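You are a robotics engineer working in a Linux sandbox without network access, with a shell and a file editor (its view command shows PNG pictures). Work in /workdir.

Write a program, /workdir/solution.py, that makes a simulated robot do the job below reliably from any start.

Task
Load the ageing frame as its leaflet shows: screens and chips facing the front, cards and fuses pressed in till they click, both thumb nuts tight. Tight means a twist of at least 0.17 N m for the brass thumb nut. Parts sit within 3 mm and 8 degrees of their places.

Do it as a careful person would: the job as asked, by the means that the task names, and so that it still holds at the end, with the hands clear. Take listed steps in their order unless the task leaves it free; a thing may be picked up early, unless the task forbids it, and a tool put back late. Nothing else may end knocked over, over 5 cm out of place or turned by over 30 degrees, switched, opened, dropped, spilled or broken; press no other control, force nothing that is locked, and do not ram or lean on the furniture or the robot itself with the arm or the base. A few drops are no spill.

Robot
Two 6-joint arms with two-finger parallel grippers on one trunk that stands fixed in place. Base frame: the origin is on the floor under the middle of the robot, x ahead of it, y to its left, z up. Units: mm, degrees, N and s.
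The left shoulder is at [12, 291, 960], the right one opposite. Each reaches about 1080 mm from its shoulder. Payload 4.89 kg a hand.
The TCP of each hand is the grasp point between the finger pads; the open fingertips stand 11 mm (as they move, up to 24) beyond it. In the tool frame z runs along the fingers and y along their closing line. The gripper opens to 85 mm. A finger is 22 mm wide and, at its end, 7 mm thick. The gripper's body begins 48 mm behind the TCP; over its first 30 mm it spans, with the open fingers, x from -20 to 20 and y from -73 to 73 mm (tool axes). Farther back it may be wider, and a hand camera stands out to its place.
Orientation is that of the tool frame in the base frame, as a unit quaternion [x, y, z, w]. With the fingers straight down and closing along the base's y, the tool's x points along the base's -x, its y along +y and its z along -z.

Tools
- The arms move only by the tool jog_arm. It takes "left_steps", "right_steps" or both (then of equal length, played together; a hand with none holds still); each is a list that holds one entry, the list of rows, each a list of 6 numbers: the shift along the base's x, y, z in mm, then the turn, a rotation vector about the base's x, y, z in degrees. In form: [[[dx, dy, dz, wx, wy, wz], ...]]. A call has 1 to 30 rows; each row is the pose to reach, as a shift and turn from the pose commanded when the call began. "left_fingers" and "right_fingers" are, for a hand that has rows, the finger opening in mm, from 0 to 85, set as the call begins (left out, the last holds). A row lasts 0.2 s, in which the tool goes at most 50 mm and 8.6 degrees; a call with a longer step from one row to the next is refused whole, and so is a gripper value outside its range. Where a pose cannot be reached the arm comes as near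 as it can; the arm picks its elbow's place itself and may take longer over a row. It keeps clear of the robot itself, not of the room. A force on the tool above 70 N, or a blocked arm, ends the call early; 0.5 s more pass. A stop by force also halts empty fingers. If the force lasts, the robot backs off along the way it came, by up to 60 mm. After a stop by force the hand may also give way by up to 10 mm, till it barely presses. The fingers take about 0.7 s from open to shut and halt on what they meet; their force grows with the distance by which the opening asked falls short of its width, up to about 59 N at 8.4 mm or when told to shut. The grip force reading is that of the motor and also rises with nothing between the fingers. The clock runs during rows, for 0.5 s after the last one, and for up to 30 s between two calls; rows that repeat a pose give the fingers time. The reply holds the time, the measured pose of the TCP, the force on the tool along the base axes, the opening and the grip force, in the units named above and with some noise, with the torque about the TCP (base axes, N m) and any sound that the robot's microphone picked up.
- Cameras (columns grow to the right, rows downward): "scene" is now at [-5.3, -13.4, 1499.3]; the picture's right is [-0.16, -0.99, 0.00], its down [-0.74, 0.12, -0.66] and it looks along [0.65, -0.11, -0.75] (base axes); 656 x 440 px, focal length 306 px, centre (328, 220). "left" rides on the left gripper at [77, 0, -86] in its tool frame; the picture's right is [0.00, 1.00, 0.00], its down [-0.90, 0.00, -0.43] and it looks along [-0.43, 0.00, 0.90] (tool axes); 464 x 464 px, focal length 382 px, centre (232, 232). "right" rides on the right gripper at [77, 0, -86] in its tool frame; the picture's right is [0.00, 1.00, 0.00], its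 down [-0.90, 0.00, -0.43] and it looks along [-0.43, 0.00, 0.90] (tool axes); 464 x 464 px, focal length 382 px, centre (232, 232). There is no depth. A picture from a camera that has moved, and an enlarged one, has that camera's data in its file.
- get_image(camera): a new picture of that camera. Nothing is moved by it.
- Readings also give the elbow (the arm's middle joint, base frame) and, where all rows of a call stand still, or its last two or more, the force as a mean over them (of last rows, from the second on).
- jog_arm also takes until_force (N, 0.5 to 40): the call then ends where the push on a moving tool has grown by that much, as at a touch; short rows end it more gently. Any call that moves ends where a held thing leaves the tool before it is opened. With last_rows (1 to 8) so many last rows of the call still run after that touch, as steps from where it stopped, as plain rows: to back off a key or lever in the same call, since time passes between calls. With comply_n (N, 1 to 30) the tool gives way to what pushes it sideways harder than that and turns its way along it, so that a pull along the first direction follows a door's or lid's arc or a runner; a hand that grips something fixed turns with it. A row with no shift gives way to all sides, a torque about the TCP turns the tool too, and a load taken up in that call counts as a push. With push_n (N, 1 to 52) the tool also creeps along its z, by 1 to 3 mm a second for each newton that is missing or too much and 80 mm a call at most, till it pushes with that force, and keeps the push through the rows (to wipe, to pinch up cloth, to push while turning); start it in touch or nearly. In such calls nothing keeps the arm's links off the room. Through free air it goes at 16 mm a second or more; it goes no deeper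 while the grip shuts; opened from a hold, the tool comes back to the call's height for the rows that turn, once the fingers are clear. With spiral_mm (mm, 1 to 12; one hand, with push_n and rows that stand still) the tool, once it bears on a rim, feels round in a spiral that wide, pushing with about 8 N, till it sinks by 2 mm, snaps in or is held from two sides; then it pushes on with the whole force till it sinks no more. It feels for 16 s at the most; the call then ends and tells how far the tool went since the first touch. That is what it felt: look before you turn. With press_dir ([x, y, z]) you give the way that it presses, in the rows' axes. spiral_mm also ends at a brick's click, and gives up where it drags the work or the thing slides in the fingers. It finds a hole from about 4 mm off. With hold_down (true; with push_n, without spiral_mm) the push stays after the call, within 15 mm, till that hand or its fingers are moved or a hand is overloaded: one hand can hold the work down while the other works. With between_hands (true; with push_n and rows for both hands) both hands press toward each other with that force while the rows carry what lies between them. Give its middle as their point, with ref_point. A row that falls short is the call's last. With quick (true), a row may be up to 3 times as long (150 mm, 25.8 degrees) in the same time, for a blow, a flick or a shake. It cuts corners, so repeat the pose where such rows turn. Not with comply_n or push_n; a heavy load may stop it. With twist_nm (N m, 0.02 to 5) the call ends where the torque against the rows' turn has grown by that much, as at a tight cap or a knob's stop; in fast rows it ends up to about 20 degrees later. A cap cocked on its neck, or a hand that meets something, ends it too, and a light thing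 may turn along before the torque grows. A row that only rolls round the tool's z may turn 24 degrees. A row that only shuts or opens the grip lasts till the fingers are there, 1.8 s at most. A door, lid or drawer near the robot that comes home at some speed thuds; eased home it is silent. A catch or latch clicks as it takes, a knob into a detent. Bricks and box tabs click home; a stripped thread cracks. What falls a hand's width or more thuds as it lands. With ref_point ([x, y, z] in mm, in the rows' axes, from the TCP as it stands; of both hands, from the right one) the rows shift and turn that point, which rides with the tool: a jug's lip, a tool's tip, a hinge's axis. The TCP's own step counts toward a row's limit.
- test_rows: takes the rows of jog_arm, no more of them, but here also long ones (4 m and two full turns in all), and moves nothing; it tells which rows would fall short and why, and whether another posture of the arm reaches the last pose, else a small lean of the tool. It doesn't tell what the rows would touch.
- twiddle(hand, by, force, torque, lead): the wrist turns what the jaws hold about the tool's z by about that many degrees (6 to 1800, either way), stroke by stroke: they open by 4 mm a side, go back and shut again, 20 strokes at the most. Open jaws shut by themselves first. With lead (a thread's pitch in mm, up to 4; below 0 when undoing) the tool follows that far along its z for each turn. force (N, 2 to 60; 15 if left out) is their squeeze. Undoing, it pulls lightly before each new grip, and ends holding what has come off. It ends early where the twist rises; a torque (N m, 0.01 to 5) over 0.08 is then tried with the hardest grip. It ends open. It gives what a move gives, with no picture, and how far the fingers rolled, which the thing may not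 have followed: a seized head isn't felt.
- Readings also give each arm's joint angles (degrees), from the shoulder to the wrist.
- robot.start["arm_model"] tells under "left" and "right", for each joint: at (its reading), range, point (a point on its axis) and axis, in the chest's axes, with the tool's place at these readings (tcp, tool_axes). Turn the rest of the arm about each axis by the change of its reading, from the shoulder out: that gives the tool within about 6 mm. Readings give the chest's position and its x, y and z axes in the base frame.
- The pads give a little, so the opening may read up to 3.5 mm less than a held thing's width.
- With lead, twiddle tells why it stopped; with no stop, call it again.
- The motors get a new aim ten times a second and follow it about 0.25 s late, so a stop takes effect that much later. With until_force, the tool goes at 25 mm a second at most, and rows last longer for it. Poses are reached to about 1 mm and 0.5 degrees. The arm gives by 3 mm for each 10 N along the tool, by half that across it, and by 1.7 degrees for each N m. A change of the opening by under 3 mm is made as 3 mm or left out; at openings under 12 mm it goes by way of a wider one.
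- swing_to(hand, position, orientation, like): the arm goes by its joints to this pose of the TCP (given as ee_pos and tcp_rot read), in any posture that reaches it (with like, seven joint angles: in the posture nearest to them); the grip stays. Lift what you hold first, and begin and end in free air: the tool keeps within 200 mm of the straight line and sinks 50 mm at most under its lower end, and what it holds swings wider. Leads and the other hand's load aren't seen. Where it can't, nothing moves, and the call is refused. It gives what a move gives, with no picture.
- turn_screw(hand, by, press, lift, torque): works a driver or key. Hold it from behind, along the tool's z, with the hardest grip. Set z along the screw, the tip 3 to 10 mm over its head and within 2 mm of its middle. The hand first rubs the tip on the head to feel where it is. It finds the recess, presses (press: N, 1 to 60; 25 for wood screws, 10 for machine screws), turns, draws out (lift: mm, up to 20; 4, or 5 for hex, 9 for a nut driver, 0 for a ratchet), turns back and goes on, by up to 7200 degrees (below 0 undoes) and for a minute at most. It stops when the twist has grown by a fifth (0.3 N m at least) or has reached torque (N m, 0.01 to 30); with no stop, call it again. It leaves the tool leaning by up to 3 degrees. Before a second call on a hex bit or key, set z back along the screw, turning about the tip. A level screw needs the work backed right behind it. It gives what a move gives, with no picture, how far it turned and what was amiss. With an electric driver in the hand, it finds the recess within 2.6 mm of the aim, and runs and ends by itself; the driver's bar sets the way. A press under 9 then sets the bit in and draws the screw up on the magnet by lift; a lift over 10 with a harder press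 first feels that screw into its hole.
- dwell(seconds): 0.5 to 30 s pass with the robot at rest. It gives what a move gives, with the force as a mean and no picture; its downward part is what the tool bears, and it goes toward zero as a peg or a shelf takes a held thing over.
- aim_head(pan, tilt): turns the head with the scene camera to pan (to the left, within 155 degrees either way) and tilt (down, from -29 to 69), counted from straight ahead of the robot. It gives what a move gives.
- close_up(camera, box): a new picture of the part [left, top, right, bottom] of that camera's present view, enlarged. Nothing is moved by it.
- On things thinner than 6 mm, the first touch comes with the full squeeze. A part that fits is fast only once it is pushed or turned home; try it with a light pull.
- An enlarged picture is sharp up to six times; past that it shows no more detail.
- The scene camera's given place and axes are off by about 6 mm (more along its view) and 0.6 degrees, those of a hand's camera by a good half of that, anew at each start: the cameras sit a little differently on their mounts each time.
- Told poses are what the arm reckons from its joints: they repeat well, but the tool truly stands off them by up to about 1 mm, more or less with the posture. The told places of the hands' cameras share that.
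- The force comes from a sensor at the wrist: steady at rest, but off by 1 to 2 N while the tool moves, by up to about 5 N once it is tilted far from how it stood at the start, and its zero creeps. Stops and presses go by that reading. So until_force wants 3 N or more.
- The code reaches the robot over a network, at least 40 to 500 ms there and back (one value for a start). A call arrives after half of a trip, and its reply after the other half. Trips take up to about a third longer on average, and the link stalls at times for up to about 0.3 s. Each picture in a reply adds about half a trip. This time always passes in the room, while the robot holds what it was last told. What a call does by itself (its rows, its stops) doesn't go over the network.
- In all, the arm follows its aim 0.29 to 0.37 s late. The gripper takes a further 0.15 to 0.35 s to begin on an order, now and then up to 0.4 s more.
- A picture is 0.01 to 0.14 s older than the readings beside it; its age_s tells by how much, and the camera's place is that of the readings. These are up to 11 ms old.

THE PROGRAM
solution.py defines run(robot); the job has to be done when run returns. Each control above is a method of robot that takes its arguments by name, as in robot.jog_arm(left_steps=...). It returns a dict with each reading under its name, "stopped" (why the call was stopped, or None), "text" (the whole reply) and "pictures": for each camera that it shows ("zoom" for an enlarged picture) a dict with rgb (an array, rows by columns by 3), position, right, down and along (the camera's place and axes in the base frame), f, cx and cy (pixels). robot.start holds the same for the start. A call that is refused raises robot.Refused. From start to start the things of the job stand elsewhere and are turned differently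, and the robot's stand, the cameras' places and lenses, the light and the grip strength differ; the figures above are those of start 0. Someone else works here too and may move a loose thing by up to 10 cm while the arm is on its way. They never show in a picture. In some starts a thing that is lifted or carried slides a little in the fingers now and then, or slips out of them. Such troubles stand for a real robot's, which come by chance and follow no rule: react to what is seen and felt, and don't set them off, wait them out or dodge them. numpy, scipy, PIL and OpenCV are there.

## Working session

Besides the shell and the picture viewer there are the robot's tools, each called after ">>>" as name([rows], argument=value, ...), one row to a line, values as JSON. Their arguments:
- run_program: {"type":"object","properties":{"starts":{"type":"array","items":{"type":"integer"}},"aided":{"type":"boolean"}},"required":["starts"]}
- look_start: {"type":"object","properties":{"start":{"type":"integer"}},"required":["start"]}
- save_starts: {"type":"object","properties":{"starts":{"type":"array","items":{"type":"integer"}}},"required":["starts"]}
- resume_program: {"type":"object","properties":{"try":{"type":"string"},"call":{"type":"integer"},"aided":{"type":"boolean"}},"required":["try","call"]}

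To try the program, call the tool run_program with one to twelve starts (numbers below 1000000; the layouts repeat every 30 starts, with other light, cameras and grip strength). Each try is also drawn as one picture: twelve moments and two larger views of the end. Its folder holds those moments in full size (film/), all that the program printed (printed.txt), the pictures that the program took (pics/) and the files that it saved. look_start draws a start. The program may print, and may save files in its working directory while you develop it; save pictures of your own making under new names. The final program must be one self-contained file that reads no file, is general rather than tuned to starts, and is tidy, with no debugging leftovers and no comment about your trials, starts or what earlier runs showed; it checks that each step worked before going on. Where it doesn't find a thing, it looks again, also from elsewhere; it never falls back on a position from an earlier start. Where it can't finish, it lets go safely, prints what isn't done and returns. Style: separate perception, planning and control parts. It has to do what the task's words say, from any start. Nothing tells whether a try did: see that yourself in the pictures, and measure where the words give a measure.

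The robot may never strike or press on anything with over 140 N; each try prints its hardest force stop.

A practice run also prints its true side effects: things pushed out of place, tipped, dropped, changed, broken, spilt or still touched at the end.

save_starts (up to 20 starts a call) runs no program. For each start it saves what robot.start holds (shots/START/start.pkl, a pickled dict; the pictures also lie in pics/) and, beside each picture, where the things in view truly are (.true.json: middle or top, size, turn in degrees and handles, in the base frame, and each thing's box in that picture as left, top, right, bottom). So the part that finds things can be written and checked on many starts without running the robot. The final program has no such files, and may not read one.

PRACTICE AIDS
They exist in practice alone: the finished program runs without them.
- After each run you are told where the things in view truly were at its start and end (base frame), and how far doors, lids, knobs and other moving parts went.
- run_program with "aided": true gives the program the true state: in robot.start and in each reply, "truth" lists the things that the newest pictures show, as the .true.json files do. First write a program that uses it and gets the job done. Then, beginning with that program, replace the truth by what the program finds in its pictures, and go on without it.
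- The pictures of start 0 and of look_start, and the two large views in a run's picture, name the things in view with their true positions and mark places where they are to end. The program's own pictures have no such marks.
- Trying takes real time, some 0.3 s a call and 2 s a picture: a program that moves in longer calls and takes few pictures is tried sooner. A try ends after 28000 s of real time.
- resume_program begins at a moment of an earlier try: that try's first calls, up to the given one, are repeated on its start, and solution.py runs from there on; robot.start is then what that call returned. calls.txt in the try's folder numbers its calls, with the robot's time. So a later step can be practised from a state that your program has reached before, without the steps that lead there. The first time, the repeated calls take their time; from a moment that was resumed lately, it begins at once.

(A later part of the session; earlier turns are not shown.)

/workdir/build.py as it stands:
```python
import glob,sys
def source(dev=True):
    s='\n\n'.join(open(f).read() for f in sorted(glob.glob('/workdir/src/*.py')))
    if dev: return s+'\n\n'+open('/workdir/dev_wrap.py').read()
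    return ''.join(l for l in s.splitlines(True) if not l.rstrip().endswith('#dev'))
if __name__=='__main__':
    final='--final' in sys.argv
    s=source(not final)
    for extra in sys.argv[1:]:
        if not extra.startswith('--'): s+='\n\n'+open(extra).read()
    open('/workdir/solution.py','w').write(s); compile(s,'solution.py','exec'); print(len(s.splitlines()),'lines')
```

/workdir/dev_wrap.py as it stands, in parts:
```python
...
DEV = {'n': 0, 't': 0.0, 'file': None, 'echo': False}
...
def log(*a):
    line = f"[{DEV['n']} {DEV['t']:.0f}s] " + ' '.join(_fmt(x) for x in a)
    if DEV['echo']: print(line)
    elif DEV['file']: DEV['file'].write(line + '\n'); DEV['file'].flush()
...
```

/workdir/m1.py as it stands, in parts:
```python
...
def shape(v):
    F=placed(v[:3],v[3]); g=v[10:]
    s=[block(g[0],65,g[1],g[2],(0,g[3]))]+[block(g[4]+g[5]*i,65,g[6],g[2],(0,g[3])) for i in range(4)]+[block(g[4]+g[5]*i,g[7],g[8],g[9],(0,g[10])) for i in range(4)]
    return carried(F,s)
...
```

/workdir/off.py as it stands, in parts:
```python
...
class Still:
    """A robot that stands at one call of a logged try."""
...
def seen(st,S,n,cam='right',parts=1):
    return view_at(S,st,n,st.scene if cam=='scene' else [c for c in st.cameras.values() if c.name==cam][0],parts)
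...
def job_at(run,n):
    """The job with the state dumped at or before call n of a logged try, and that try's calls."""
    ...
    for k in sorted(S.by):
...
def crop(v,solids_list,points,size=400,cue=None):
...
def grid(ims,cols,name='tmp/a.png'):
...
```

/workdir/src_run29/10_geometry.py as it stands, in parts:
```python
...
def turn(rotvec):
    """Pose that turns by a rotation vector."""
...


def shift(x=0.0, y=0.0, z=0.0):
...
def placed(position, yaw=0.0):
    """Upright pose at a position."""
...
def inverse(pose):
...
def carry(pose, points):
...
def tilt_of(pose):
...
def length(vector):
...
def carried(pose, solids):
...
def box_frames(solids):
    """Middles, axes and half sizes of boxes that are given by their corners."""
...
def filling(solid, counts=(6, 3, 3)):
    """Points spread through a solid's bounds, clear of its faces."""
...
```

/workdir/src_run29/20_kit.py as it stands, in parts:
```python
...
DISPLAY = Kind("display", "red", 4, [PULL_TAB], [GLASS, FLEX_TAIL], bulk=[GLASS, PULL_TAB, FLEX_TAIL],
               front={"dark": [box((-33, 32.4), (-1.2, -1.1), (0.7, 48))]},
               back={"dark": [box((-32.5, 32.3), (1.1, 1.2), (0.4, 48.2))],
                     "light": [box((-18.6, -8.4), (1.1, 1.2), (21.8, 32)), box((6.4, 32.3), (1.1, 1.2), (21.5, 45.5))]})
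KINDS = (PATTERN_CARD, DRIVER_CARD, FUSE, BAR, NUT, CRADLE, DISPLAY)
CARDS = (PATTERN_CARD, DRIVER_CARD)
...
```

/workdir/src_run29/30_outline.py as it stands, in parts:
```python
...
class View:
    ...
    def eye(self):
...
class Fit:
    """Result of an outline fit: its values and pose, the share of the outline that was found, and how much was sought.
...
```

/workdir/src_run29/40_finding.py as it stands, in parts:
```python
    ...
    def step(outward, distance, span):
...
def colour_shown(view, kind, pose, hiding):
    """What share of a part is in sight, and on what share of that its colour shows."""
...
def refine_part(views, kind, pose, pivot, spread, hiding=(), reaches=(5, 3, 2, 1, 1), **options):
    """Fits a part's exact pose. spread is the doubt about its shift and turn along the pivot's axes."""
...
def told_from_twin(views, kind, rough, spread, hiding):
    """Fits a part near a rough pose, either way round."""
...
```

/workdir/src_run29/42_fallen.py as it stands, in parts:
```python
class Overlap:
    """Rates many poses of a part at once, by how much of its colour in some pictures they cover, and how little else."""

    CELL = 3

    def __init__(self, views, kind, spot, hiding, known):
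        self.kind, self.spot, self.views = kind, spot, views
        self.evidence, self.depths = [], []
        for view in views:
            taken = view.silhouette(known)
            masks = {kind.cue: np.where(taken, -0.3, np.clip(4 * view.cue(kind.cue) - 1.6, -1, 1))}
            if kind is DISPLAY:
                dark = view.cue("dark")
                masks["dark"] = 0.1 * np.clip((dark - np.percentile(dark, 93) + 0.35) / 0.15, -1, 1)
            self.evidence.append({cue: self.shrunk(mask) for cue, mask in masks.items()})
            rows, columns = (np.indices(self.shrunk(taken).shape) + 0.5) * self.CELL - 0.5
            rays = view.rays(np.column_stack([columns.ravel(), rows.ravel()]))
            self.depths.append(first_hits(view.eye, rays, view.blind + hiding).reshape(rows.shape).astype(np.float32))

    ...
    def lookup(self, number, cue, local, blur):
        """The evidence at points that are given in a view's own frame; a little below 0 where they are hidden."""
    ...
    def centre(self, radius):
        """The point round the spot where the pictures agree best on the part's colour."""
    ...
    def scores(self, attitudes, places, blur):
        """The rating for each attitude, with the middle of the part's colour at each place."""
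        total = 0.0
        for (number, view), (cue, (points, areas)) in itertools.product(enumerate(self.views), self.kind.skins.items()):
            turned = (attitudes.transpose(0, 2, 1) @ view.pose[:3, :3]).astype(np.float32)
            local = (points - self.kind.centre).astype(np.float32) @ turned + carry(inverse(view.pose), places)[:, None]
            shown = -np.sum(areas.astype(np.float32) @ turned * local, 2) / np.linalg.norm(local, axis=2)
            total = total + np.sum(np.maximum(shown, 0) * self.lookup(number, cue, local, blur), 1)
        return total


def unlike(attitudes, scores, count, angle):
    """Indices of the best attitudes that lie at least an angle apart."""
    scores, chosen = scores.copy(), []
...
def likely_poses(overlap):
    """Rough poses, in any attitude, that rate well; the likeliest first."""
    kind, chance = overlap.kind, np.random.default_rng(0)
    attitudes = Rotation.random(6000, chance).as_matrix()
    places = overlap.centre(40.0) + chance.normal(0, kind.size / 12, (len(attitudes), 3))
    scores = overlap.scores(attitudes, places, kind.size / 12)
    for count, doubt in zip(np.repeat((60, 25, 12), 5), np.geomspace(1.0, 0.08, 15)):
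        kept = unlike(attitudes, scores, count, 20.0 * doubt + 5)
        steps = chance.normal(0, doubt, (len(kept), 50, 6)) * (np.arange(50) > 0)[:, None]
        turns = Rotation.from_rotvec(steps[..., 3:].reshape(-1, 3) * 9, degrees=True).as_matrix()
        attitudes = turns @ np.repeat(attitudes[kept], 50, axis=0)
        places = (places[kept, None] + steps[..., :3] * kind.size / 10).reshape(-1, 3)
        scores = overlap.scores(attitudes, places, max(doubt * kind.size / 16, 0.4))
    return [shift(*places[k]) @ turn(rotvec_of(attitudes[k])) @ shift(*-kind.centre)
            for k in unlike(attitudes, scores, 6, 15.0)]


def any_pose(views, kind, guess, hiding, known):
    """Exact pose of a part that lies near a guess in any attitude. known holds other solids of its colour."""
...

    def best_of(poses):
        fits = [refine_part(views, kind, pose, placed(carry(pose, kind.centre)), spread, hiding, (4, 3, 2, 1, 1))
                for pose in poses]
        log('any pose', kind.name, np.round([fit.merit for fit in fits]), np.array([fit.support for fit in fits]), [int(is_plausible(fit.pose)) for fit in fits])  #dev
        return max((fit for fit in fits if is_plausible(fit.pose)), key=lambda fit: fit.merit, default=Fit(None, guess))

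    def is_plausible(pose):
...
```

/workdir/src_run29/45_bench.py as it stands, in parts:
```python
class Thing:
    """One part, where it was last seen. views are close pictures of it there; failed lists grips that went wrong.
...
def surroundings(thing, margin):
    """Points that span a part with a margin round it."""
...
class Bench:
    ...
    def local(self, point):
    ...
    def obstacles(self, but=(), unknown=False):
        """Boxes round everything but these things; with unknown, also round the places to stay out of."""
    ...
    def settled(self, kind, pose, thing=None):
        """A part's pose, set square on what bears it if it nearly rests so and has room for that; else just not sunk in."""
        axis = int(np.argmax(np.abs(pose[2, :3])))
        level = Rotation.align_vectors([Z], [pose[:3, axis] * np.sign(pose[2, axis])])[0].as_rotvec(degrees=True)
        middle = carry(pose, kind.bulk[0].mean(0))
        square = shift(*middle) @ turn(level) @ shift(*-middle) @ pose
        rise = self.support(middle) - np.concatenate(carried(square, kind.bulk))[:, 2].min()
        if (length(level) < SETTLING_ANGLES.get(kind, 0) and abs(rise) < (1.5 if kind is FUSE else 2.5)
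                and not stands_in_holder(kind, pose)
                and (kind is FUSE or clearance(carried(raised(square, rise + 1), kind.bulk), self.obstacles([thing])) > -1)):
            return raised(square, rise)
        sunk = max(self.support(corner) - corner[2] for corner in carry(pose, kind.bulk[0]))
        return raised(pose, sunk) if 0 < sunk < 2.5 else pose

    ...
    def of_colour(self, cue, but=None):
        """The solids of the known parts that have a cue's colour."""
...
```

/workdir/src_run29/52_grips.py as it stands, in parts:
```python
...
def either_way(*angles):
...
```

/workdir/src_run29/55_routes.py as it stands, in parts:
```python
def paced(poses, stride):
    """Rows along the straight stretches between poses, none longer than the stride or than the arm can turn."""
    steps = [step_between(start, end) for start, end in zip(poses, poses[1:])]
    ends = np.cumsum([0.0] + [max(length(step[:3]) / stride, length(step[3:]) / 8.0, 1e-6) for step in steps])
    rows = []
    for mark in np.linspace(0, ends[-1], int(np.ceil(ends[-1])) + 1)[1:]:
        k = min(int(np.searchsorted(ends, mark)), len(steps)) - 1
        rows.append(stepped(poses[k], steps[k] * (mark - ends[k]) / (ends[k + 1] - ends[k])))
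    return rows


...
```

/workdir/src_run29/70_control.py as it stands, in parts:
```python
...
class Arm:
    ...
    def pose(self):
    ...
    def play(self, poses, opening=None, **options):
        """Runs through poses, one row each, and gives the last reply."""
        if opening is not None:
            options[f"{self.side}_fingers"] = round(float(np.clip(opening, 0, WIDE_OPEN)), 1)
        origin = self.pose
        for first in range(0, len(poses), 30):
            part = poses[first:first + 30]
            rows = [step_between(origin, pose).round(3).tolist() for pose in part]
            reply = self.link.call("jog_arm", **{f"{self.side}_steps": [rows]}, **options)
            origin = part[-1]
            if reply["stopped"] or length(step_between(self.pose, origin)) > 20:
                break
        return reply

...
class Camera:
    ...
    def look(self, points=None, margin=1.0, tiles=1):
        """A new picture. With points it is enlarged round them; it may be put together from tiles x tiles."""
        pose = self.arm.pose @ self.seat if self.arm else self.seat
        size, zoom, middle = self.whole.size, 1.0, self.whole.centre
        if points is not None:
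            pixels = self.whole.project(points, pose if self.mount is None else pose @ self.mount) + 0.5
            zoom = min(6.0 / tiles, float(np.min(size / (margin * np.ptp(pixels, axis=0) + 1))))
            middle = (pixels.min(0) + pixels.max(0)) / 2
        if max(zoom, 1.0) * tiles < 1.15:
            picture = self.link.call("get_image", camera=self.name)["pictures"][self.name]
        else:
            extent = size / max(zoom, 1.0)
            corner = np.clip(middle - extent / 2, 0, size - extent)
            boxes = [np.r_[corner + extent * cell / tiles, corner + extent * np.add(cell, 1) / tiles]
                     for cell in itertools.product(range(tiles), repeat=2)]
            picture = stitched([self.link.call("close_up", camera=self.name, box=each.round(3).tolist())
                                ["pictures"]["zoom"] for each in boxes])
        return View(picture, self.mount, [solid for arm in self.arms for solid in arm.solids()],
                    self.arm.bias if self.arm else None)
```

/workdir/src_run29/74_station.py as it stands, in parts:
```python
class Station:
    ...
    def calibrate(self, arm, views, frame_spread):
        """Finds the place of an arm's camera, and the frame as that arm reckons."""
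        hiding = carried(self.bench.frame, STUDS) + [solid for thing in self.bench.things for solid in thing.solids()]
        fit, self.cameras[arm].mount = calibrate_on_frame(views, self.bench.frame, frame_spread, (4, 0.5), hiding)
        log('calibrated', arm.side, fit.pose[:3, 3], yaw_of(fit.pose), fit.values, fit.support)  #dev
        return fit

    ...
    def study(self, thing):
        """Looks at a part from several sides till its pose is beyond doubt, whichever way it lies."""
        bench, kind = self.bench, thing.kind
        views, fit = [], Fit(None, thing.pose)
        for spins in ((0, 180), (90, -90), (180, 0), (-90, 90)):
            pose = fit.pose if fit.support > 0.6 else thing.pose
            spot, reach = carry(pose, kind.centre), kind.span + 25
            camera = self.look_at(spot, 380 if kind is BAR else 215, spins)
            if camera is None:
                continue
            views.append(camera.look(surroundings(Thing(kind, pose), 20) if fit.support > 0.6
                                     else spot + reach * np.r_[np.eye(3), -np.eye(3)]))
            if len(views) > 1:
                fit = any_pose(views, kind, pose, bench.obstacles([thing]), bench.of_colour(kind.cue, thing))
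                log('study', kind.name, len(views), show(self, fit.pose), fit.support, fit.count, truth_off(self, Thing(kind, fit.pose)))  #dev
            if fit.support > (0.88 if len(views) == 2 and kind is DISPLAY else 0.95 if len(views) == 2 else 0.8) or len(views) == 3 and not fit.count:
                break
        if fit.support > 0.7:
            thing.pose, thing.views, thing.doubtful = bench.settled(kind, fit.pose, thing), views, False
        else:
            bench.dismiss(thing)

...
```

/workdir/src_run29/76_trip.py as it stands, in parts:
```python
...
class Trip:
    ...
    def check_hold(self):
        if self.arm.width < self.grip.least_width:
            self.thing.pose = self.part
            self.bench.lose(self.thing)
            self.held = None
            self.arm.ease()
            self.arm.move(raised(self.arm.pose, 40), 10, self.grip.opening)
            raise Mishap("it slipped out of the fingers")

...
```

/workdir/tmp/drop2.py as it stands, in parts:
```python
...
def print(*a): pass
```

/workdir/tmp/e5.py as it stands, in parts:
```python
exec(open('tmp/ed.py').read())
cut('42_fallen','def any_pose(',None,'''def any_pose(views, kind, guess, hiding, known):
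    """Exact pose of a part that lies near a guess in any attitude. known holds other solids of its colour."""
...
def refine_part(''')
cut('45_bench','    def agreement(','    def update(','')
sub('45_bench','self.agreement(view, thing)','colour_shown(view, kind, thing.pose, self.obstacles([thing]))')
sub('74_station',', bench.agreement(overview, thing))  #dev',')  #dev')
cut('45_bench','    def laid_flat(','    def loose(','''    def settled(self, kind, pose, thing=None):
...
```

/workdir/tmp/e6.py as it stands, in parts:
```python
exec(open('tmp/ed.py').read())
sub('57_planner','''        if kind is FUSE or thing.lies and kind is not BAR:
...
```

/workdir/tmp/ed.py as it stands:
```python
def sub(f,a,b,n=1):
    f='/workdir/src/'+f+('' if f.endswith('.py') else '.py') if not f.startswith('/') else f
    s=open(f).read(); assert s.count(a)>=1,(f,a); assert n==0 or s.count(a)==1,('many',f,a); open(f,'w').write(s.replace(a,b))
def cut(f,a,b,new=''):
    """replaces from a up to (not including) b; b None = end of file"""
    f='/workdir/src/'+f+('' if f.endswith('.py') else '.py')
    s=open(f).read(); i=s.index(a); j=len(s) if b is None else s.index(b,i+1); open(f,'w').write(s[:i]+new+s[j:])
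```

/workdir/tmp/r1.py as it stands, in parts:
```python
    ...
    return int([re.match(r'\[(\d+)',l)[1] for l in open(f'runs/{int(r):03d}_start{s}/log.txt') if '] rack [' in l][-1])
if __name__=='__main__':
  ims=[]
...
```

View /workdir/tmp/a.png

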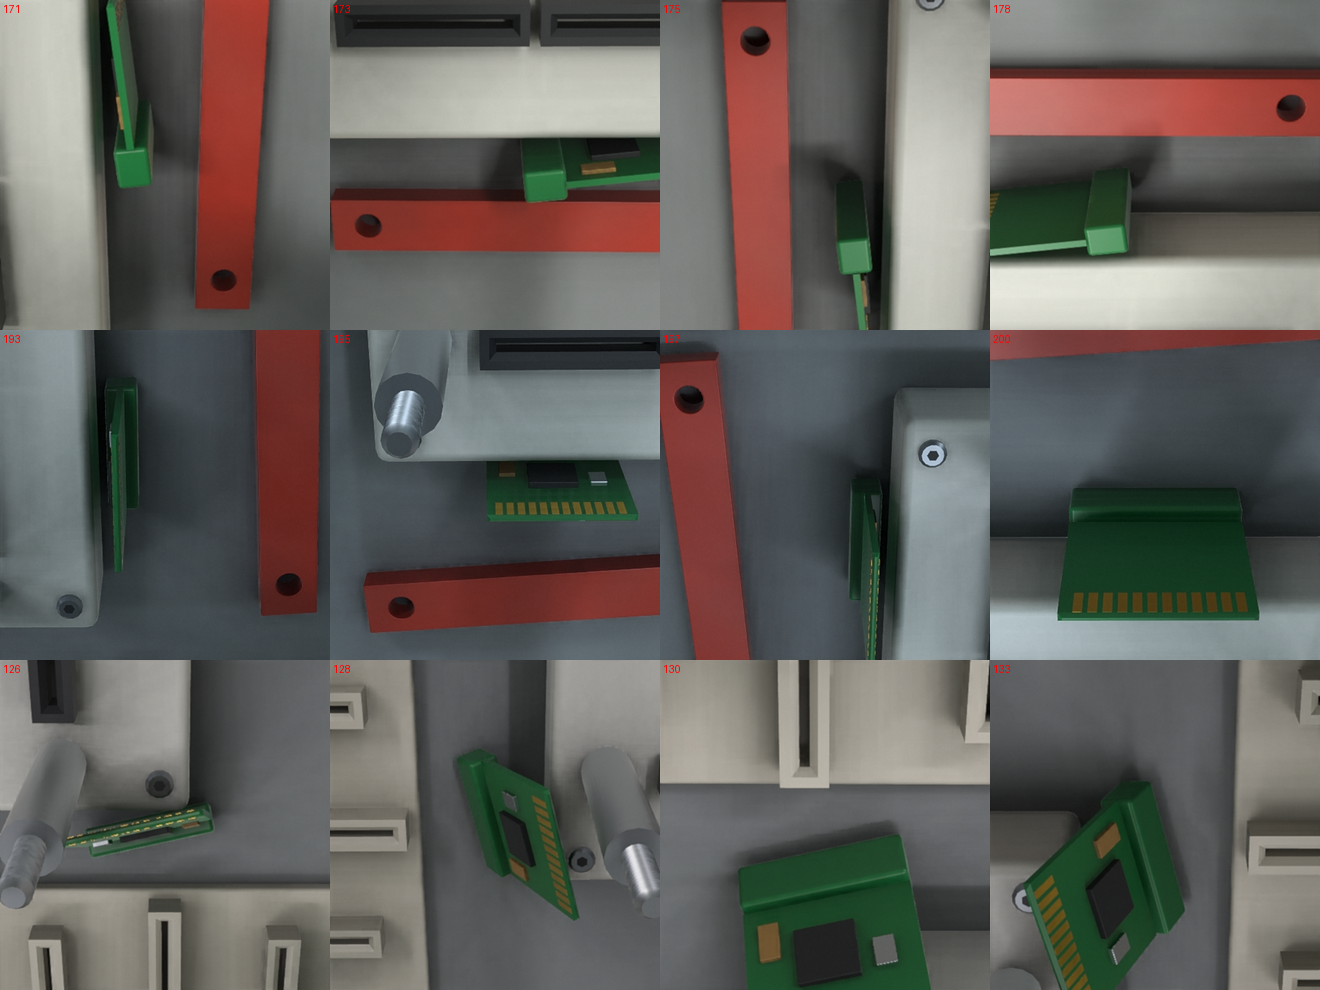

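```bash
cd /workdir && cat > tmp/t42.py <<'E'
# any_pose benchmark on the traces of logged runs: python3 tmp/t42.py runs kinds [part/parts]
exec(open('off.py').read())
import glob,time
DEV['echo']=False
def episodes(runs,want):
    kinds={k.name:k for k in KINDS}
    for r in runs.split(','):
        for f in sorted(glob.glob(f'runs/{r}_start*/log.txt')):
            run=f.split('/')[1].replace('_start',':'); L=[l for l in open(f) if l[0]=='[' and ' > ' not in l]; last=None; S=None
            for i,l in enumerate(L):
                if 'slipped out' in l: last=None
                m=re.match(r'\[(\d+) \d+s\] trace (.*?) \[(.*)\]',l)
                if not m or not any(w in m[2] for w in want.split(',')) or last: continue
                n=int(m[1]); ends=[]
                for x in L[i+1:]:
                    if '] study' in x: ends.append(int(x[1:].split()[0]))
                    elif not ('any pose' in x or 'facing' in x or 'calibrated' in x): break
                if not ends: continue
                S=S or Still(run)
                calls=[k for k in range(n+1,ends[-1]+1) if S.by[k][0] in('close_up','get_image')]
                if any('calibrated' in x and n<int(x[1:].split()[0])<=ends[-1] for x in L): continue
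                spot=np.array(m[3].split(),float); job,st,_=job_at(run,n); b=st.bench; k=kinds[m[2]]
                T=[t for c in calls for t in S.by[c][2].get('truth',[]) if k.name.split()[-1] in t['name'] and length(b.local(t['centre'])-spot)<60
                   and all(length(np.array(t['centre'])-carry(x.pose,(np.concatenate(k.bulk).min(0)+np.concatenate(k.bulk).max(0))/2))>8 for x in b.things if x.kind is k)]
                if not T: continue
                last=n; V=[]
                for c in calls:
                    cam=S.by[c][1]['camera']; v=seen(st,S,c,cam); bias=st.arms[cam=='left'].bias; v.told=bias@v.told; v.pose=bias@v.pose; V.append(v)
                yield f'{run}@{n}',st,k,carry(b.frame,spot),V,T[-1]
if __name__=='__main__':
    ims=[]; part,parts=map(int,(sys.argv[3] if len(sys.argv)>3 else '0/1').split('/')); only=sys.argv[4:] 
    for i,(name,st,k,spot,V,t) in enumerate(episodes(sys.argv[1],sys.argv[2])):
        if i%parts!=part or only and not any(o in name for o in only): continue
        b=st.bench; pts=np.concatenate(k.bulk); out=[]; pose=shift(*spot-k.centre); t0=time.time(); DEV['echo']=bool(only)
        for j in range(2,len(V)+1):
            f=any_pose(V[:j],k,pose,b.obstacles(),b.of_colour(k.cue))
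            w=np.concatenate(carried(f.pose,k.bulk)); off=length(carry(f.pose,(pts.min(0)+pts.max(0))/2)-t['centre'])
            out.append('%.2f/%.0f/%.0f'%(f.support,off,abs(tilt_of(f.pose@turn(X*-90*(k is DISPLAY)))-t['tilt'])))
            if f.support>.6: pose=f.pose
            if f.support>(.9 if j==2 else .8): break
        print(name[1:],k.name.split()[-1],*out,'%.0fs'%(time.time()-t0),'' if f.support>.7 and off<3 else 'BAD',flush=True)
        if only:
            for v in V[:j]: ims.append(crop(v,[(carried(f.pose,k.bulk),(0,255,255))],t['centre']+45*np.r_[np.eye(3),-np.eye(3)],330))
    if ims: grid(ims,4)
E
export OMP_NUM_THREADS=1 OPENBLAS_NUM_THREADS=1; (timeout 550 python3 tmp/t42.py 030 card,cradle,fuse,display,nut,bar 0/2 > tmp/o0.txt 2>&1 & timeout 550 python3 tmp/t42.py 030 card,cradle,fuse,display,nut,bar 1/2 > tmp/o1.txt 2>&1; wait); sort -k2,2 tmp/o0.txt tmp/o1.txt > tmp/base42.txt; wc -l tmp/base42.txt; grep -v " [01]\.[0-9]*/[01]/[0-9] [0-9]*s $" tmp/base42.txt | grep "BAD\|/.*/.*/" | cut -c1-100
```

```text
55 tmp/base42.txt
30:101@139 card 0.90/2/1 0.91/2/1 5s 
30:90@169 card 0.46/31/67 0.45/26/87 0.48/7/86 14s BAD
30:90@455 card 0.38/29/61 0.54/6/84 0.45/7/88 16s BAD
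30:92@191 card 0.64/22/125 0.65/19/176 0.58/19/176 12s BAD
30:92@425 card 0.60/23/126 0.58/19/178 0.46/12/176 17s BAD
30:92@564 card 0.73/35/178 0.81/36/178 10s BAD
30:92@840 card 0.71/27/91 0.70/33/161 0.62/36/173 12s BAD
30:97@102 card 0.68/22/128 0.78/36/177 9s BAD
30:97@333 card 0.88/1/0 0.91/2/0 6s 
30:97@52 card 0.68/49/21 0.56/49/22 0.96/37/73 16s BAD
30:99@124 card 0.65/17/129 0.65/31/130 0.62/11/129 15s BAD
30:99@335 card 0.72/34/131 0.61/34/131 0.63/34/131 16s BAD
30:100@31 cradle 0.71/18/1 3s BAD
30:92@1207 cradle 0.89/2/0 0.92/2/0 4s 
30:91@909 display 0.55/84/4 0.00/79/3 9s BAD
30:94@838 display 0.33/26/0 0.40/26/3 0.33/27/1 11s BAD
30:91@289 fuse 0.98/6/2 4s BAD
30:91@31 fuse 0.98/52/68 2s BAD
30:92@31 fuse 0.99/52/82 2s BAD
30:93@31 fuse 1.00/54/83 3s BAD
30:94@31 fuse 0.99/60/62 3s BAD
```

```bash
cd /workdir && grep -n "def box_frames" -A16 src/10_geometry.py; grep -n "def skin" -A14 src/*.py | cut -d- -f3-; grep -n "def told_from_twin" -A8 src/40_finding.py; sed -n 225,238p src/40_finding.py
```

```text
121:def box_frames(solids):
122-    """Middles, axes and half sizes of boxes that are given by their corners."""
123-    corners = np.array(solids)
124-    edges = corners[:, [4, 2, 1]] - corners[:, :1]
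125-    sizes = np.linalg.norm(edges, axis=2)
126-    return corners.mean(1), edges / sizes[..., None], sizes / 2
127-
128-
129-def clearance(first, second, enough=30.0):
130-    """Smallest gap between two sets of boxes, by their separating axes; below 0 where they overlap."""
131-    if not len(first) or not len(second):
132-        return enough
133-    first, second = np.array(first), np.array(second)
134-    apart = np.maximum(first.min(1)[:, None] - second.max(1), second.min(1) - first.max(1)[:, None])
135-    a, b = np.nonzero(apart.max(2) < enough)
136-    if not len(a):
137-        return enough
src/10_geometry.py:170:def skin(solids, count):
    """About so many points on the outside of the solids' bounds, with their outward normals times their areas."""
    bounds = [(solid.min(0), np.ptp(solid, axis=0)) for solid in solids]
    spacing = np.sqrt(sum(2 * size @ np.roll(size, 1) for _, size in bounds) / count)
    points, areas = [], []
    for (low, size), axis, side in itertools.product(bounds, range(3), (0, 1)):
        counts = np.maximum(np.round(size / spacing), 1)
        marks = [[side] if k == axis else (np.arange(counts[k]) + 0.5) / counts[k] for k in range(3)]
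        face, normal = low + size * box(*marks), np.eye(3)[axis] * (2 * side - 1)
        area = np.prod(np.delete(size / counts, axis))
        for point in face if area > 0.1 * spacing ** 2 else ():
            if not any(np.all(np.abs(point + 0.1 * normal - other - span / 2) < span / 2) for other, span in bounds):
                points.append(point)
                areas.append(normal * area)
    return np.array(points), np.array(areas)
241:def told_from_twin(views, kind, rough, spread, hiding):
242-    """Fits a part near a rough pose, either way round."""
243-    pivot = placed(carry(rough, kind.middle), yaw_of(rough))
244-    first, second = (refine_part(views, kind, pose, pivot, spread, hiding) for pose in (rough, rough @ kind.twin))
245-    lead = np.nansum([facing(view, kind, second.pose, hiding) - facing(view, kind, first.pose, hiding) for view in views])
246-    log('facing', kind.name, lead, first.support, second.support, [(facing(v, kind, first.pose, hiding), facing(v, kind, second.pose, hiding)) for v in views])  #dev
247-    return second if lead + second.support - first.support > 0 else first
248-
249-
        return pose[2, 2]
    if kind is NUT:
        collar = carry(pose, cylinder(0, 0, 4, [2], 8))
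        shown = np.mean((sample(view.cue(kind.cue), view.project(collar)) - 0.5) * view.sees(collar))
        return pose[2, 2] + shown - 3 * (clearance([carry(pose, block(0, 0, 8, 8, (0, 4)))], hiding[:-1], 1.0) < -2)
    across, sides = np.arange(-10, 10.1, 0.25), np.unique(np.array(FUSE_BLADES)[..., 0])
    points = carry(pose, box(across, [0], (1.5, 2.5, 3.5, 4.5)))
    if view.sees(points, hiding).mean() < 0.5:
        return 0.0
    levels = sample(view.cue("light"), view.project(points)).reshape(len(across), -1)
    steps = np.log(ndimage.maximum_filter1d(np.abs(np.median(levels[4:] - levels[:-4], axis=1)), 3) / 0.06 + 0.33)
    blades = carry(pose, np.concatenate([filling(blade) for blade in FUSE_BLADES]))
    on_body = np.mean((sample(view.cue(kind.cue), view.project(blades)) > 0.9) & view.sees(blades, hiding))
    return max(np.interp(sides + aside, across[2:-2], steps).mean() for aside in np.arange(-2, 2.1, 0.25)) - 4 * on_body
```

```bash
cd /workdir && cat > tmp/e7.py <<'E'
exec(open('tmp/ed.py').read())
sub('10_geometry','''def clearance(first, second''','''def buried(points, solids):
    """Whether points lie deep in one of the bulky boxes, such as the bench or the frame."""
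    inside = np.zeros(points.shape[:-1], bool)
    for middle, axes, half in zip(*box_frames(solids)):
        if half.min() > 12:
            inside |= np.all(np.abs((points - middle) @ axes.T) < half - 2.5, -1)
    return inside


def clearance(first, second''')
sub('42_fallen','self.kind, self.spot, self.views = kind, spot, views','self.kind, self.spot, self.views, self.hiding = kind, spot, views, hiding')
cut('42_fallen','        total = 0.0\n','        return total','''        total = 0.0
        for cue, (points, areas) in self.kind.skins.items():
            points, areas = (points - self.kind.centre).astype(np.float32), areas.astype(np.float32)
            sunk = buried(points @ attitudes.transpose(0, 2, 1) + places[:, None], self.hiding)
            for number, view in enumerate(self.views):
                turned = (attitudes.transpose(0, 2, 1) @ view.pose[:3, :3]).astype(np.float32)
                local = points @ turned + carry(inverse(view.pose), places)[:, None]
                shown = -np.sum(areas @ turned * local, 2) / np.linalg.norm(local, axis=2)
                evidence = np.where(sunk, -self.evidence[number][cue].max(), self.lookup(number, cue, local, blur))
                total = total + np.sum(np.maximum(shown, 0) * evidence, 1)
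''')
sub('42_fallen','''    attitudes = Rotation.random(6000, chance).as_matrix()
    places = overlap.centre(40.0) + chance.normal(0, kind.size / 12, (len(attitudes), 3))
''','''    attitudes = Rotation.random(14000, chance).as_matrix()
    points = chance.choice(kind.skins[kind.cue][0] - kind.centre, len(attitudes)) * chance.random((len(attitudes), 1))
    places = overlap.centre(40.0) - np.einsum("nij,nj->ni", attitudes, points) + chance.normal(0, kind.size / 12, points.shape)
''')
cut('42_fallen','    def best_of(poses):',None,'''    def is_plausible(pose, least_shown):
        in_sight, shown = np.transpose([colour_shown(view, kind, pose, hiding) for view in views])
        is_known = any(length(carry(pose, kind.badge[0].mean(0)) - solid.mean(0)) < 6 for solid in known)
        is_sunk = buried(carry(pose, np.concatenate([filling(solid) for solid in kind.bulk])), hiding).mean() > 0.1
        return in_sight @ shown > least_shown + 0.4 * in_sight.sum() and not is_known and not is_sunk

    def fits_from(poses, least_shown):
        fits = [refine_part(views, kind, pose, placed(carry(pose, kind.centre)), spread, hiding, (4, 3, 2, 1, 1))
                for pose in poses]
        log('any pose', kind.name, np.round([fit.merit for fit in fits]), np.array([fit.support for fit in fits]), [int(is_plausible(fit.pose, least_shown)) for fit in fits])  #dev
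        return [fit for fit in fits if is_plausible(fit.pose, least_shown)]

    fits = fits_from([guess], -0.1)
    if not fits or fits[0].support < 0.88 or fits[0].count < 50:
        foot = shift(*carry(guess, kind.bulk[0]).mean(0)[:2], carry(guess, kind.bulk[0])[:, 2].min())
        fits += fits_from([foot @ turn(lean) @ inverse(foot) @ guess for lean in either_way(5 * X, 5 * Y)], 0.0)
        fits += fits_from(likely_poses(Overlap(views, kind, carry(guess, kind.centre), hiding, known)), 0.2)
    best = max(fits, key=lambda fit: fit.merit, default=Fit(None, guess))
    return best if kind.twin is None or not best.count else told_from_twin(views, kind, best.pose, spread, hiding)
''')
sub('70_control','''        origin = self.pose
        for first in''','''        origin = self.pose
        poses = paced([origin, poses[0]], 48.0, 8.4)[:-1] + poses
        for first in''')
sub('55_routes','def paced(poses, stride):','def paced(poses, stride, swing=8.0):')
sub('55_routes','''none longer than the stride or than the arm can turn."""''','''none longer than the stride or the swing."""''')
sub('55_routes','length(step[3:]) / 8.0, 1e-6','length(step[3:]) / swing, 1e-6')
E
python3 tmp/e7.py; export OMP_NUM_THREADS=1 OPENBLAS_NUM_THREADS=1; (timeout 550 python3 tmp/t42.py 030 card 0/2 > tmp/o0.txt 2>&1 & timeout 550 python3 tmp/t42.py 030 card 1/2 > tmp/o1.txt 2>&1; wait); sort tmp/o0.txt tmp/o1.txt | cut -c1-100
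```

```text
30:100@101 card 0.93/2/1 5s 
30:101@139 card 0.90/2/1 0.91/2/1 5s 
30:90@169 card 0.66/8/87 0.54/8/87 0.49/7/86 24s BAD
30:90@455 card 0.90/1/0 0.94/1/1 6s 
30:92@191 card 0.68/3/172 0.63/9/179 0.58/11/172 23s BAD
30:92@425 card 0.68/4/172 0.59/4/172 0.55/9/171 24s BAD
30:92@564 card 0.75/10/169 0.52/3/172 0.50/8/90 21s BAD
30:92@840 card 0.69/11/176 0.61/4/91 0.54/4/90 19s BAD
30:93@168 card 0.95/1/2 7s 
30:93@286 card 0.93/1/0 5s 
30:97@102 card 0.76/10/177 0.51/10/178 15s BAD
30:97@150 card 0.93/2/2 6s 
30:97@333 card 0.88/1/0 0.91/2/0 8s 
30:97@52 card 0.95/37/73 6s BAD
30:98@185 card 0.96/0/0 6s 
30:99@124 card 0.54/10/68 0.71/7/123 0.89/0/0 28s 
30:99@335 card 0.50/9/66 0.87/1/0 14s 
```

```bash
cd /workdir && python3 tmp/t42.py 030 card 0/1 92@191 97@102 90@169 2>&1 | cut -c1-170
```

```text
[0 0s] any pose green driver card [-44.] [0.12] (0)
[0 0s] any pose green driver card [-43. -45. -43. -44.] [0.13 0.1  0.13 0.1 ] (0, 0, 0, 0)
[0 0s] any pose green driver card [33. 34. 22. 14.] [0.59 0.57 0.65 0.51] (0, 0, 1, 0)
[0 0s] facing green driver card 0.04 0.66 0.66 ((0.00, -0.00), (-0.02, 0.02))
[0 0s] any pose green driver card [27.] [0.55] (1)
[0 0s] any pose green driver card [29. 26. 27. 26.] [0.56 0.56 0.55 0.54] (1, 1, 1, 1)
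[0 0s] any pose green driver card [26. 26. 15. 14. 11. -8.] [0.56 0.56 0.48 0.47 0.49 0.41] (1, 1, 0, 0, 1, 0)
[0 0s] facing green driver card -0.06 0.54 0.54 ((-0.00, 0.00), (0.03, -0.03), (0.00, -0.00))
[0 0s] any pose green driver card [19.] [0.49] (1)
[0 0s] any pose green driver card [17. 15. 15. 10.] [0.49 0.48 0.48 0.47] (1, 1, 1, 1)
[0 0s] any pose green driver card [14. 14. -0.  4. -9.] [0.49 0.48 0.41 0.44 0.38] (1, 1, 0, 1, 0)
[0 0s] facing green driver card 0.94 0.49 0.49 ((-0.00, 0.00), (0.03, -0.03), (0.00, -0.00), (-0.50, 0.50))
30:90@169 card 0.66/8/87 0.54/8/87 0.49/7/86 22s BAD
[0 0s] any pose green driver card [-41.] [0.15] (0)
[0 0s] any pose green driver card [-42. -43. -42. -45.] [0.16 0.14 0.17 0.13] (0, 0, 0, 0)
[0 0s] any pose green driver card [71. 42. 14. 28.  5. 21.] [0.68 0.66 0.47 0.52 0.41 0.5 ] (1, 1, 1, 1, 0, 1)
[0 0s] facing green driver card -0.43 0.68 0.68 ((0.00, -0.00), (0.22, -0.22))
[0 0s] any pose green driver card [91.] [0.63] (1)
[0 0s] any pose green driver card [90. 90. 89. 90.] [0.63 0.63 0.63 0.63] (1, 1, 1, 1)
[0 0s] any pose green driver card [79. 62. 35. 28. 24. 97.] [0.67 0.63 0.51 0.55 0.47 0.73] (1, 1, 0, 1, 1, 1)
[0 0s] facing green driver card 0.67 0.63 0.63 ((-0.00, 0.00), (-0.33, 0.33), (-0.00, 0.00))
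[0 0s] any pose green driver card [51.] [0.54] (1)
[0 0s] any pose green driver card [53. 59. 62. 51.] [0.56 0.57 0.57 0.53] (1, 1, 1, 1)
[0 0s] any pose green driver card [51. 51. 55.] [0.59 0.58 0.57] (0, 1, 1)
[0 0s] facing green driver card -0.91 0.58 0.58 ((-0.00, 0.00), (0.01, -0.01), (-0.00, 0.00), (0.44, -0.44))
30:92@191 card 0.68/3/172 0.63/9/179 0.58/11/172 23s BAD
[0 0s] any pose green driver card [-38.] [0.14] (0)
[0 0s] any pose green driver card [-41. -39. -30. -40.] [0.14 0.13 0.17 0.13] (0, 0, 0, 0)
[0 0s] any pose green driver card [70. 89. 12. 21. 18.  8.] [0.68 0.79 0.44 0.51 0.51 0.43] (1, 1, 1, 1, 1, 1)
[0 0s] facing green driver card 0.07 0.76 0.76 ((-0.00, 0.00), (-0.04, 0.04))
[0 0s] any pose green driver card [41.] [0.5] (1)
[0 0s] any pose green driver card [38. 40. 43. 40.] [0.48 0.49 0.49 0.5 ] (1, 1, 1, 1)
[0 0s] any pose green driver card [ -4. -14. -47. -39.  18.  21.] [0.43 0.38 0.27 0.3  0.45 0.46] (0, 1, 1, 1, 1, 1)
[0 0s] facing green driver card -0.33 0.51 0.51 ((0.00, -0.00), (0.17, -0.17), (-0.00, 0.00))
30:97@102 card 0.76/10/177 0.51/10/178 15s BAD
```

View /workdir/tmp/a.png

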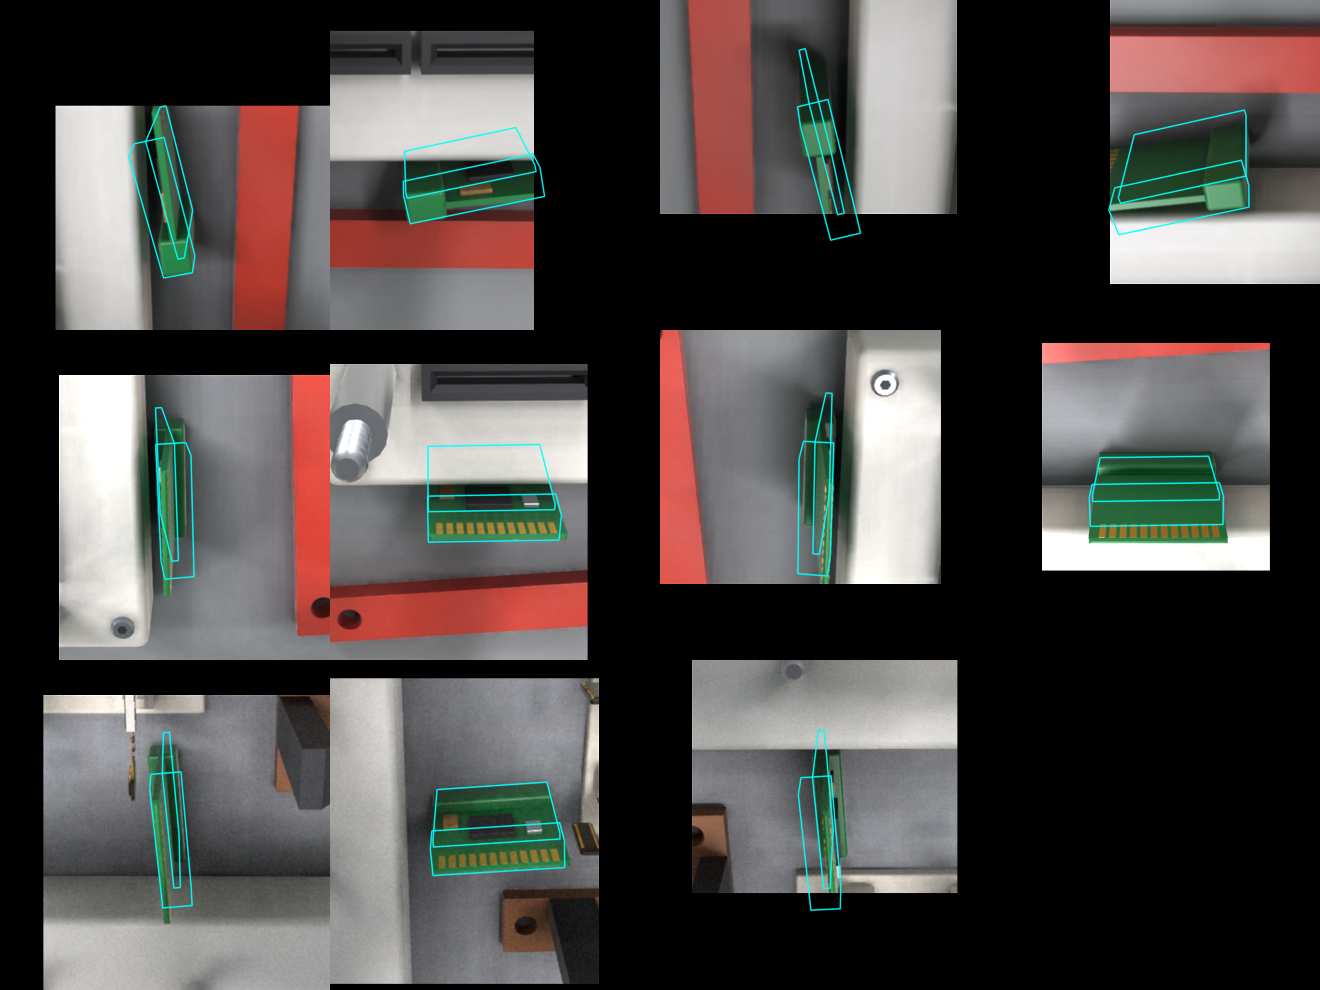

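```bash
cd /workdir && cat > tmp/e8.py <<'E'
exec(open('tmp/ed.py').read())
cut('42_fallen','    def fits_from(poses',None,'''    def fits_from(poses, least_shown):
        fits = [refine_part(views, kind, pose, placed(carry(pose, kind.centre)), spread, hiding, (4, 3, 2, 1, 1))
                for pose in poses]
        log('any pose', kind.name, np.round([fit.merit for fit in fits]), np.array([fit.support for fit in fits]), [int(is_plausible(fit.pose, least_shown)) for fit in fits])  #dev
        return [fit for fit in fits if is_plausible(fit.pose, least_shown)]

    def best_of(fits):
        return max(fits, key=lambda fit: fit.merit, default=Fit(None, guess))

    best = best_of(fits_from([guess], -0.1))
    if best.support < 0.88 or best.count < 50:
        foot = shift(*carry(guess, kind.bulk[0]).mean(0)[:2], carry(guess, kind.bulk[0])[:, 2].min())
        best = best_of([best] + fits_from([foot @ turn(lean) @ inverse(foot) @ guess for lean in either_way(5 * X, 5 * Y)], 0.0)
                       + fits_from(likely_poses(Overlap(views, kind, carry(guess, kind.centre), hiding, known)), 0.2))
    if best.support < 0.88 and kind in CARDS:
        best = best_of([best] + fits_from([best.pose @ shift(z=z) @ turn(Y * angle) @ shift(z=-22)
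                                           for angle in (90, 180, 270) for z in (18, 23, 28)], 0.2))
    return best if kind.twin is None or not best.count else told_from_twin(views, kind, best.pose, spread, hiding)
''')
sub('74_station','''            pose = fit.pose if fit.support > 0.6 else thing.pose
            spot, reach = carry(pose, kind.centre), kind.span + 25
''','''            pose = fit.pose if fit.support > 0.45 else thing.pose
            spot, reach = carry(pose, kind.centre), kind.span + 35
''')
sub('74_station','surroundings(Thing(kind, pose), 20) if fit.support > 0.6','surroundings(Thing(kind, pose), 20) if fit.support > 0.8')
E
python3 tmp/e8.py; sed -i 's/if f.support>.6: pose/if f.support>.45: pose/' tmp/t42.py; export OMP_NUM_THREADS=1 OPENBLAS_NUM_THREADS=1; (timeout 550 python3 tmp/t42.py 030 card 0/2 > tmp/o0.txt 2>&1 & timeout 550 python3 tmp/t42.py 030 card 1/2 > tmp/o1.txt 2>&1; wait); sort tmp/o0.txt tmp/o1.txt | cut -c1-100
```

```text
30:100@101 card 0.93/2/1 6s 
30:101@139 card 0.90/2/1 0.91/2/1 7s 
30:90@169 card 0.91/1/0 8s 
30:90@455 card 0.90/1/0 0.94/1/1 7s 
30:92@191 card 0.78/3/0 0.82/3/1 18s 
30:92@425 card 0.86/4/1 0.83/4/0 16s BAD
30:92@564 card 0.90/3/1 0.89/4/0 9s BAD
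30:92@840 card 0.87/4/1 0.89/4/0 8s BAD
30:93@168 card 0.95/1/2 6s 
30:93@286 card 0.93/1/0 6s 
30:97@102 card 0.88/3/1 0.86/2/0 20s 
30:97@150 card 0.93/2/2 6s 
30:97@333 card 0.88/1/0 0.91/2/0 9s 
30:97@52 card 0.95/37/73 5s BAD
30:98@185 card 0.96/0/0 6s 
30:99@124 card 0.91/2/2 8s 
30:99@335 card 0.85/1/3 0.87/1/0 16s 
```

```bash
cd /workdir && sed -i "s/    if ims: grid(ims,4)/    if ims: grid(ims,4)/; s/        if only:/        if only:\n            print('off',(carry(f.pose,(pts.min(0)+pts.max(0))\/2)-t['centre'])@f.pose[:3,:3],w[:,2].min(),t['foot_top_z'])/" tmp/t42.py && python3 tmp/t42.py 030 card 0/1 92@840 92@425 97@52 2>&1 | grep -v "any pose\|facing" | cut -c1-170
```

```text
30:92@425 card 0.86/4/1 0.83/4/0 17s BAD
off [-0.39 -0.36  4.34] 735.6325918487723 [740.0, 784.0]
30:92@840 card 0.87/4/1 0.89/4/0 8s BAD
off [-0.07 -0.25  4.42] 735.5630728524382 [740.0, 784.0]
30:97@52 card 0.95/37/73 6s BAD
off [  0.5  -29.57  22.19] 745.2919056587223 [744.0, 788.0]
```

View /workdir/tmp/a.png

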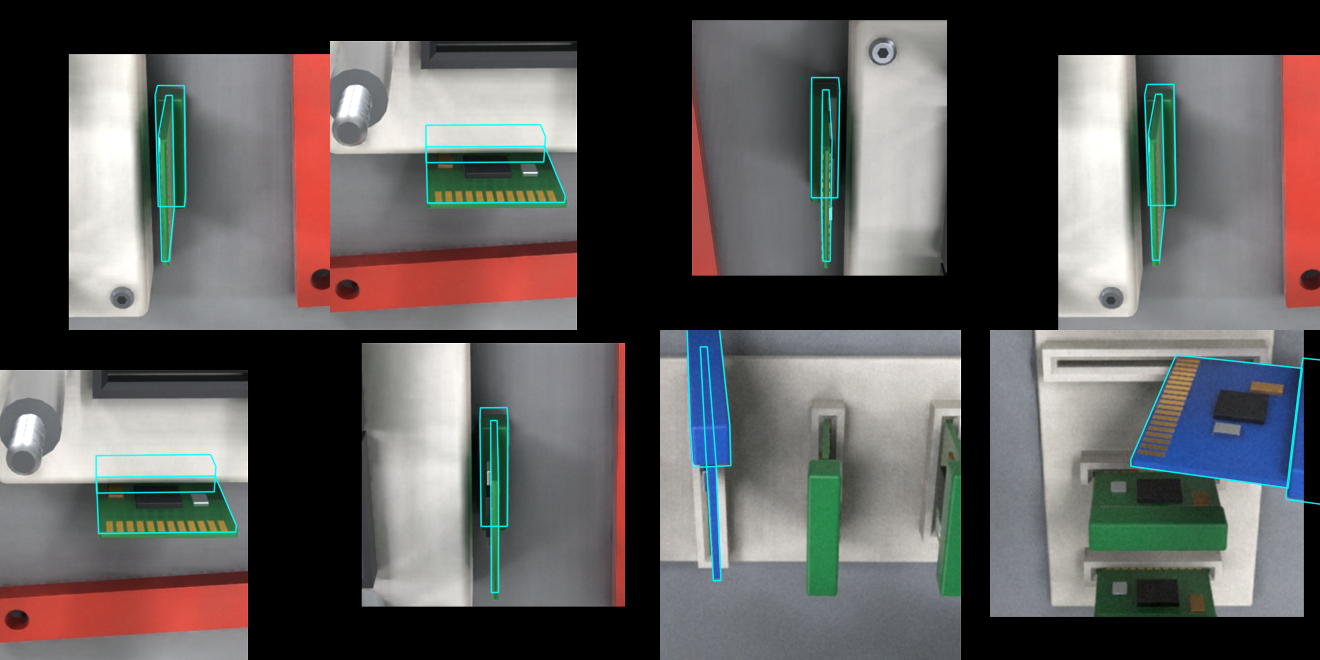

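```bash
cd /workdir && python3 - <<'E'
exec(open('tmp/ed.py').read())
sub('45_bench','if 0 < sunk < 2.5 else pose','if 0 < sunk < 5.0 else pose')
E
export OMP_NUM_THREADS=1 OPENBLAS_NUM_THREADS=1; (timeout 550 python3 tmp/t42.py 030 display,cradle,bar,nut 0/2 > tmp/o0.txt 2>&1 & timeout 550 python3 tmp/t42.py 030 display,cradle,bar,nut 1/2 > tmp/o1.txt 2>&1; wait); sort -k2,2 tmp/o0.txt tmp/o1.txt | cut -c1-100; python3 tmp/t42.py 030 display 0/1 94@838 2>&1 | cut -c1-170
```

```text
30:93@582 bar 0.90/7/49 0.88/1/50 15s 
30:100@31 cradle 0.99/1/0 4s 
30:92@1207 cradle 0.89/2/0 0.92/2/0 7s 
30:94@35 cradle 0.97/1/0 4s 
30:94@455 cradle 0.94/1/0 6s 
30:94@618 cradle 0.91/1/0 7s 
30:95@540 cradle 0.93/1/1 6s 
30:96@619 cradle 0.91/1/1 5s 
30:96@719 cradle 0.93/1/1 6s 
30:101@672 display 1.00/2/1 6s 
30:101@717 display 0.87/1/1 0.83/1/1 20s 
30:91@688 display 0.87/1/0 0.86/1/0 20s 
30:91@711 display 0.90/1/2 6s 
30:91@909 display 0.00/79/3 0.00/79/3 14s BAD
30:92@1274 display 1.00/1/1 7s 
30:92@1387 display 0.00/45/45 0.83/1/0 18s 
30:92@1483 display 0.85/1/1 0.85/1/0 19s 
30:94@706 display 0.99/1/0 7s 
30:94@838 display 0.54/28/2 0.56/29/1 0.56/8/1 25s BAD
30:95@2571 display 0.80/1/0 0.91/1/1 7s 
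30:95@801 display 0.96/1/2 6s 
30:95@821 display 0.87/1/1 0.90/1/1 8s 
30:96@907 display 0.85/1/1 0.84/1/0 17s 
30:97@835 display 0.87/1/1 0.84/1/0 18s 
30:97@971 display 0.87/1/1 0.84/1/0 20s 
30:98@781 display 0.48/64/15 0.50/59/23 0.85/0/0 25s 
30:98@836 display 0.85/1/0 0.83/1/0 18s 
30:99@754 display 0.97/1/0 6s 
30:99@978 display 0.86/1/1 0.85/1/1 17s 
[0 0s] any pose display [-26.] [0.] (0)
[0 0s] any pose display [-26. -10. -24. -29.] [0. 0. 0. 0.] (0, 0, 0, 0)
[0 0s] any pose display [-33.  13. -52. -23.] [0.24 0.54 0.16 0.29] (1, 1, 1, 1)
[0 0s] any pose display [17.] [0.56] (1)
[0 0s] any pose display [ 5. 14.  9. 14.] [0.41 0.58 0.47 0.57] (1, 1, 1, 1)
[0 0s] any pose display [ 16. -16. -31. -18.] [0.61 0.21 0.21 0.15] (1, 1, 1, 0)
[0 0s] any pose display [-5.] [0.37] (1)
[0 0s] any pose display [ 4.  0. -7.  5.] [0.45 0.42 0.36 0.41] (1, 1, 0, 1)
[0 0s] any pose display [ -4.  43. -70. -43.] [0.39 0.56 0.22 0.23] (1, 1, 1, 1)
30:94@838 display 0.54/28/2 0.56/29/1 0.56/8/1 22s BAD
off [4.33 3.45 5.51] 768.1240761341946 [768.0, 828.0]
```

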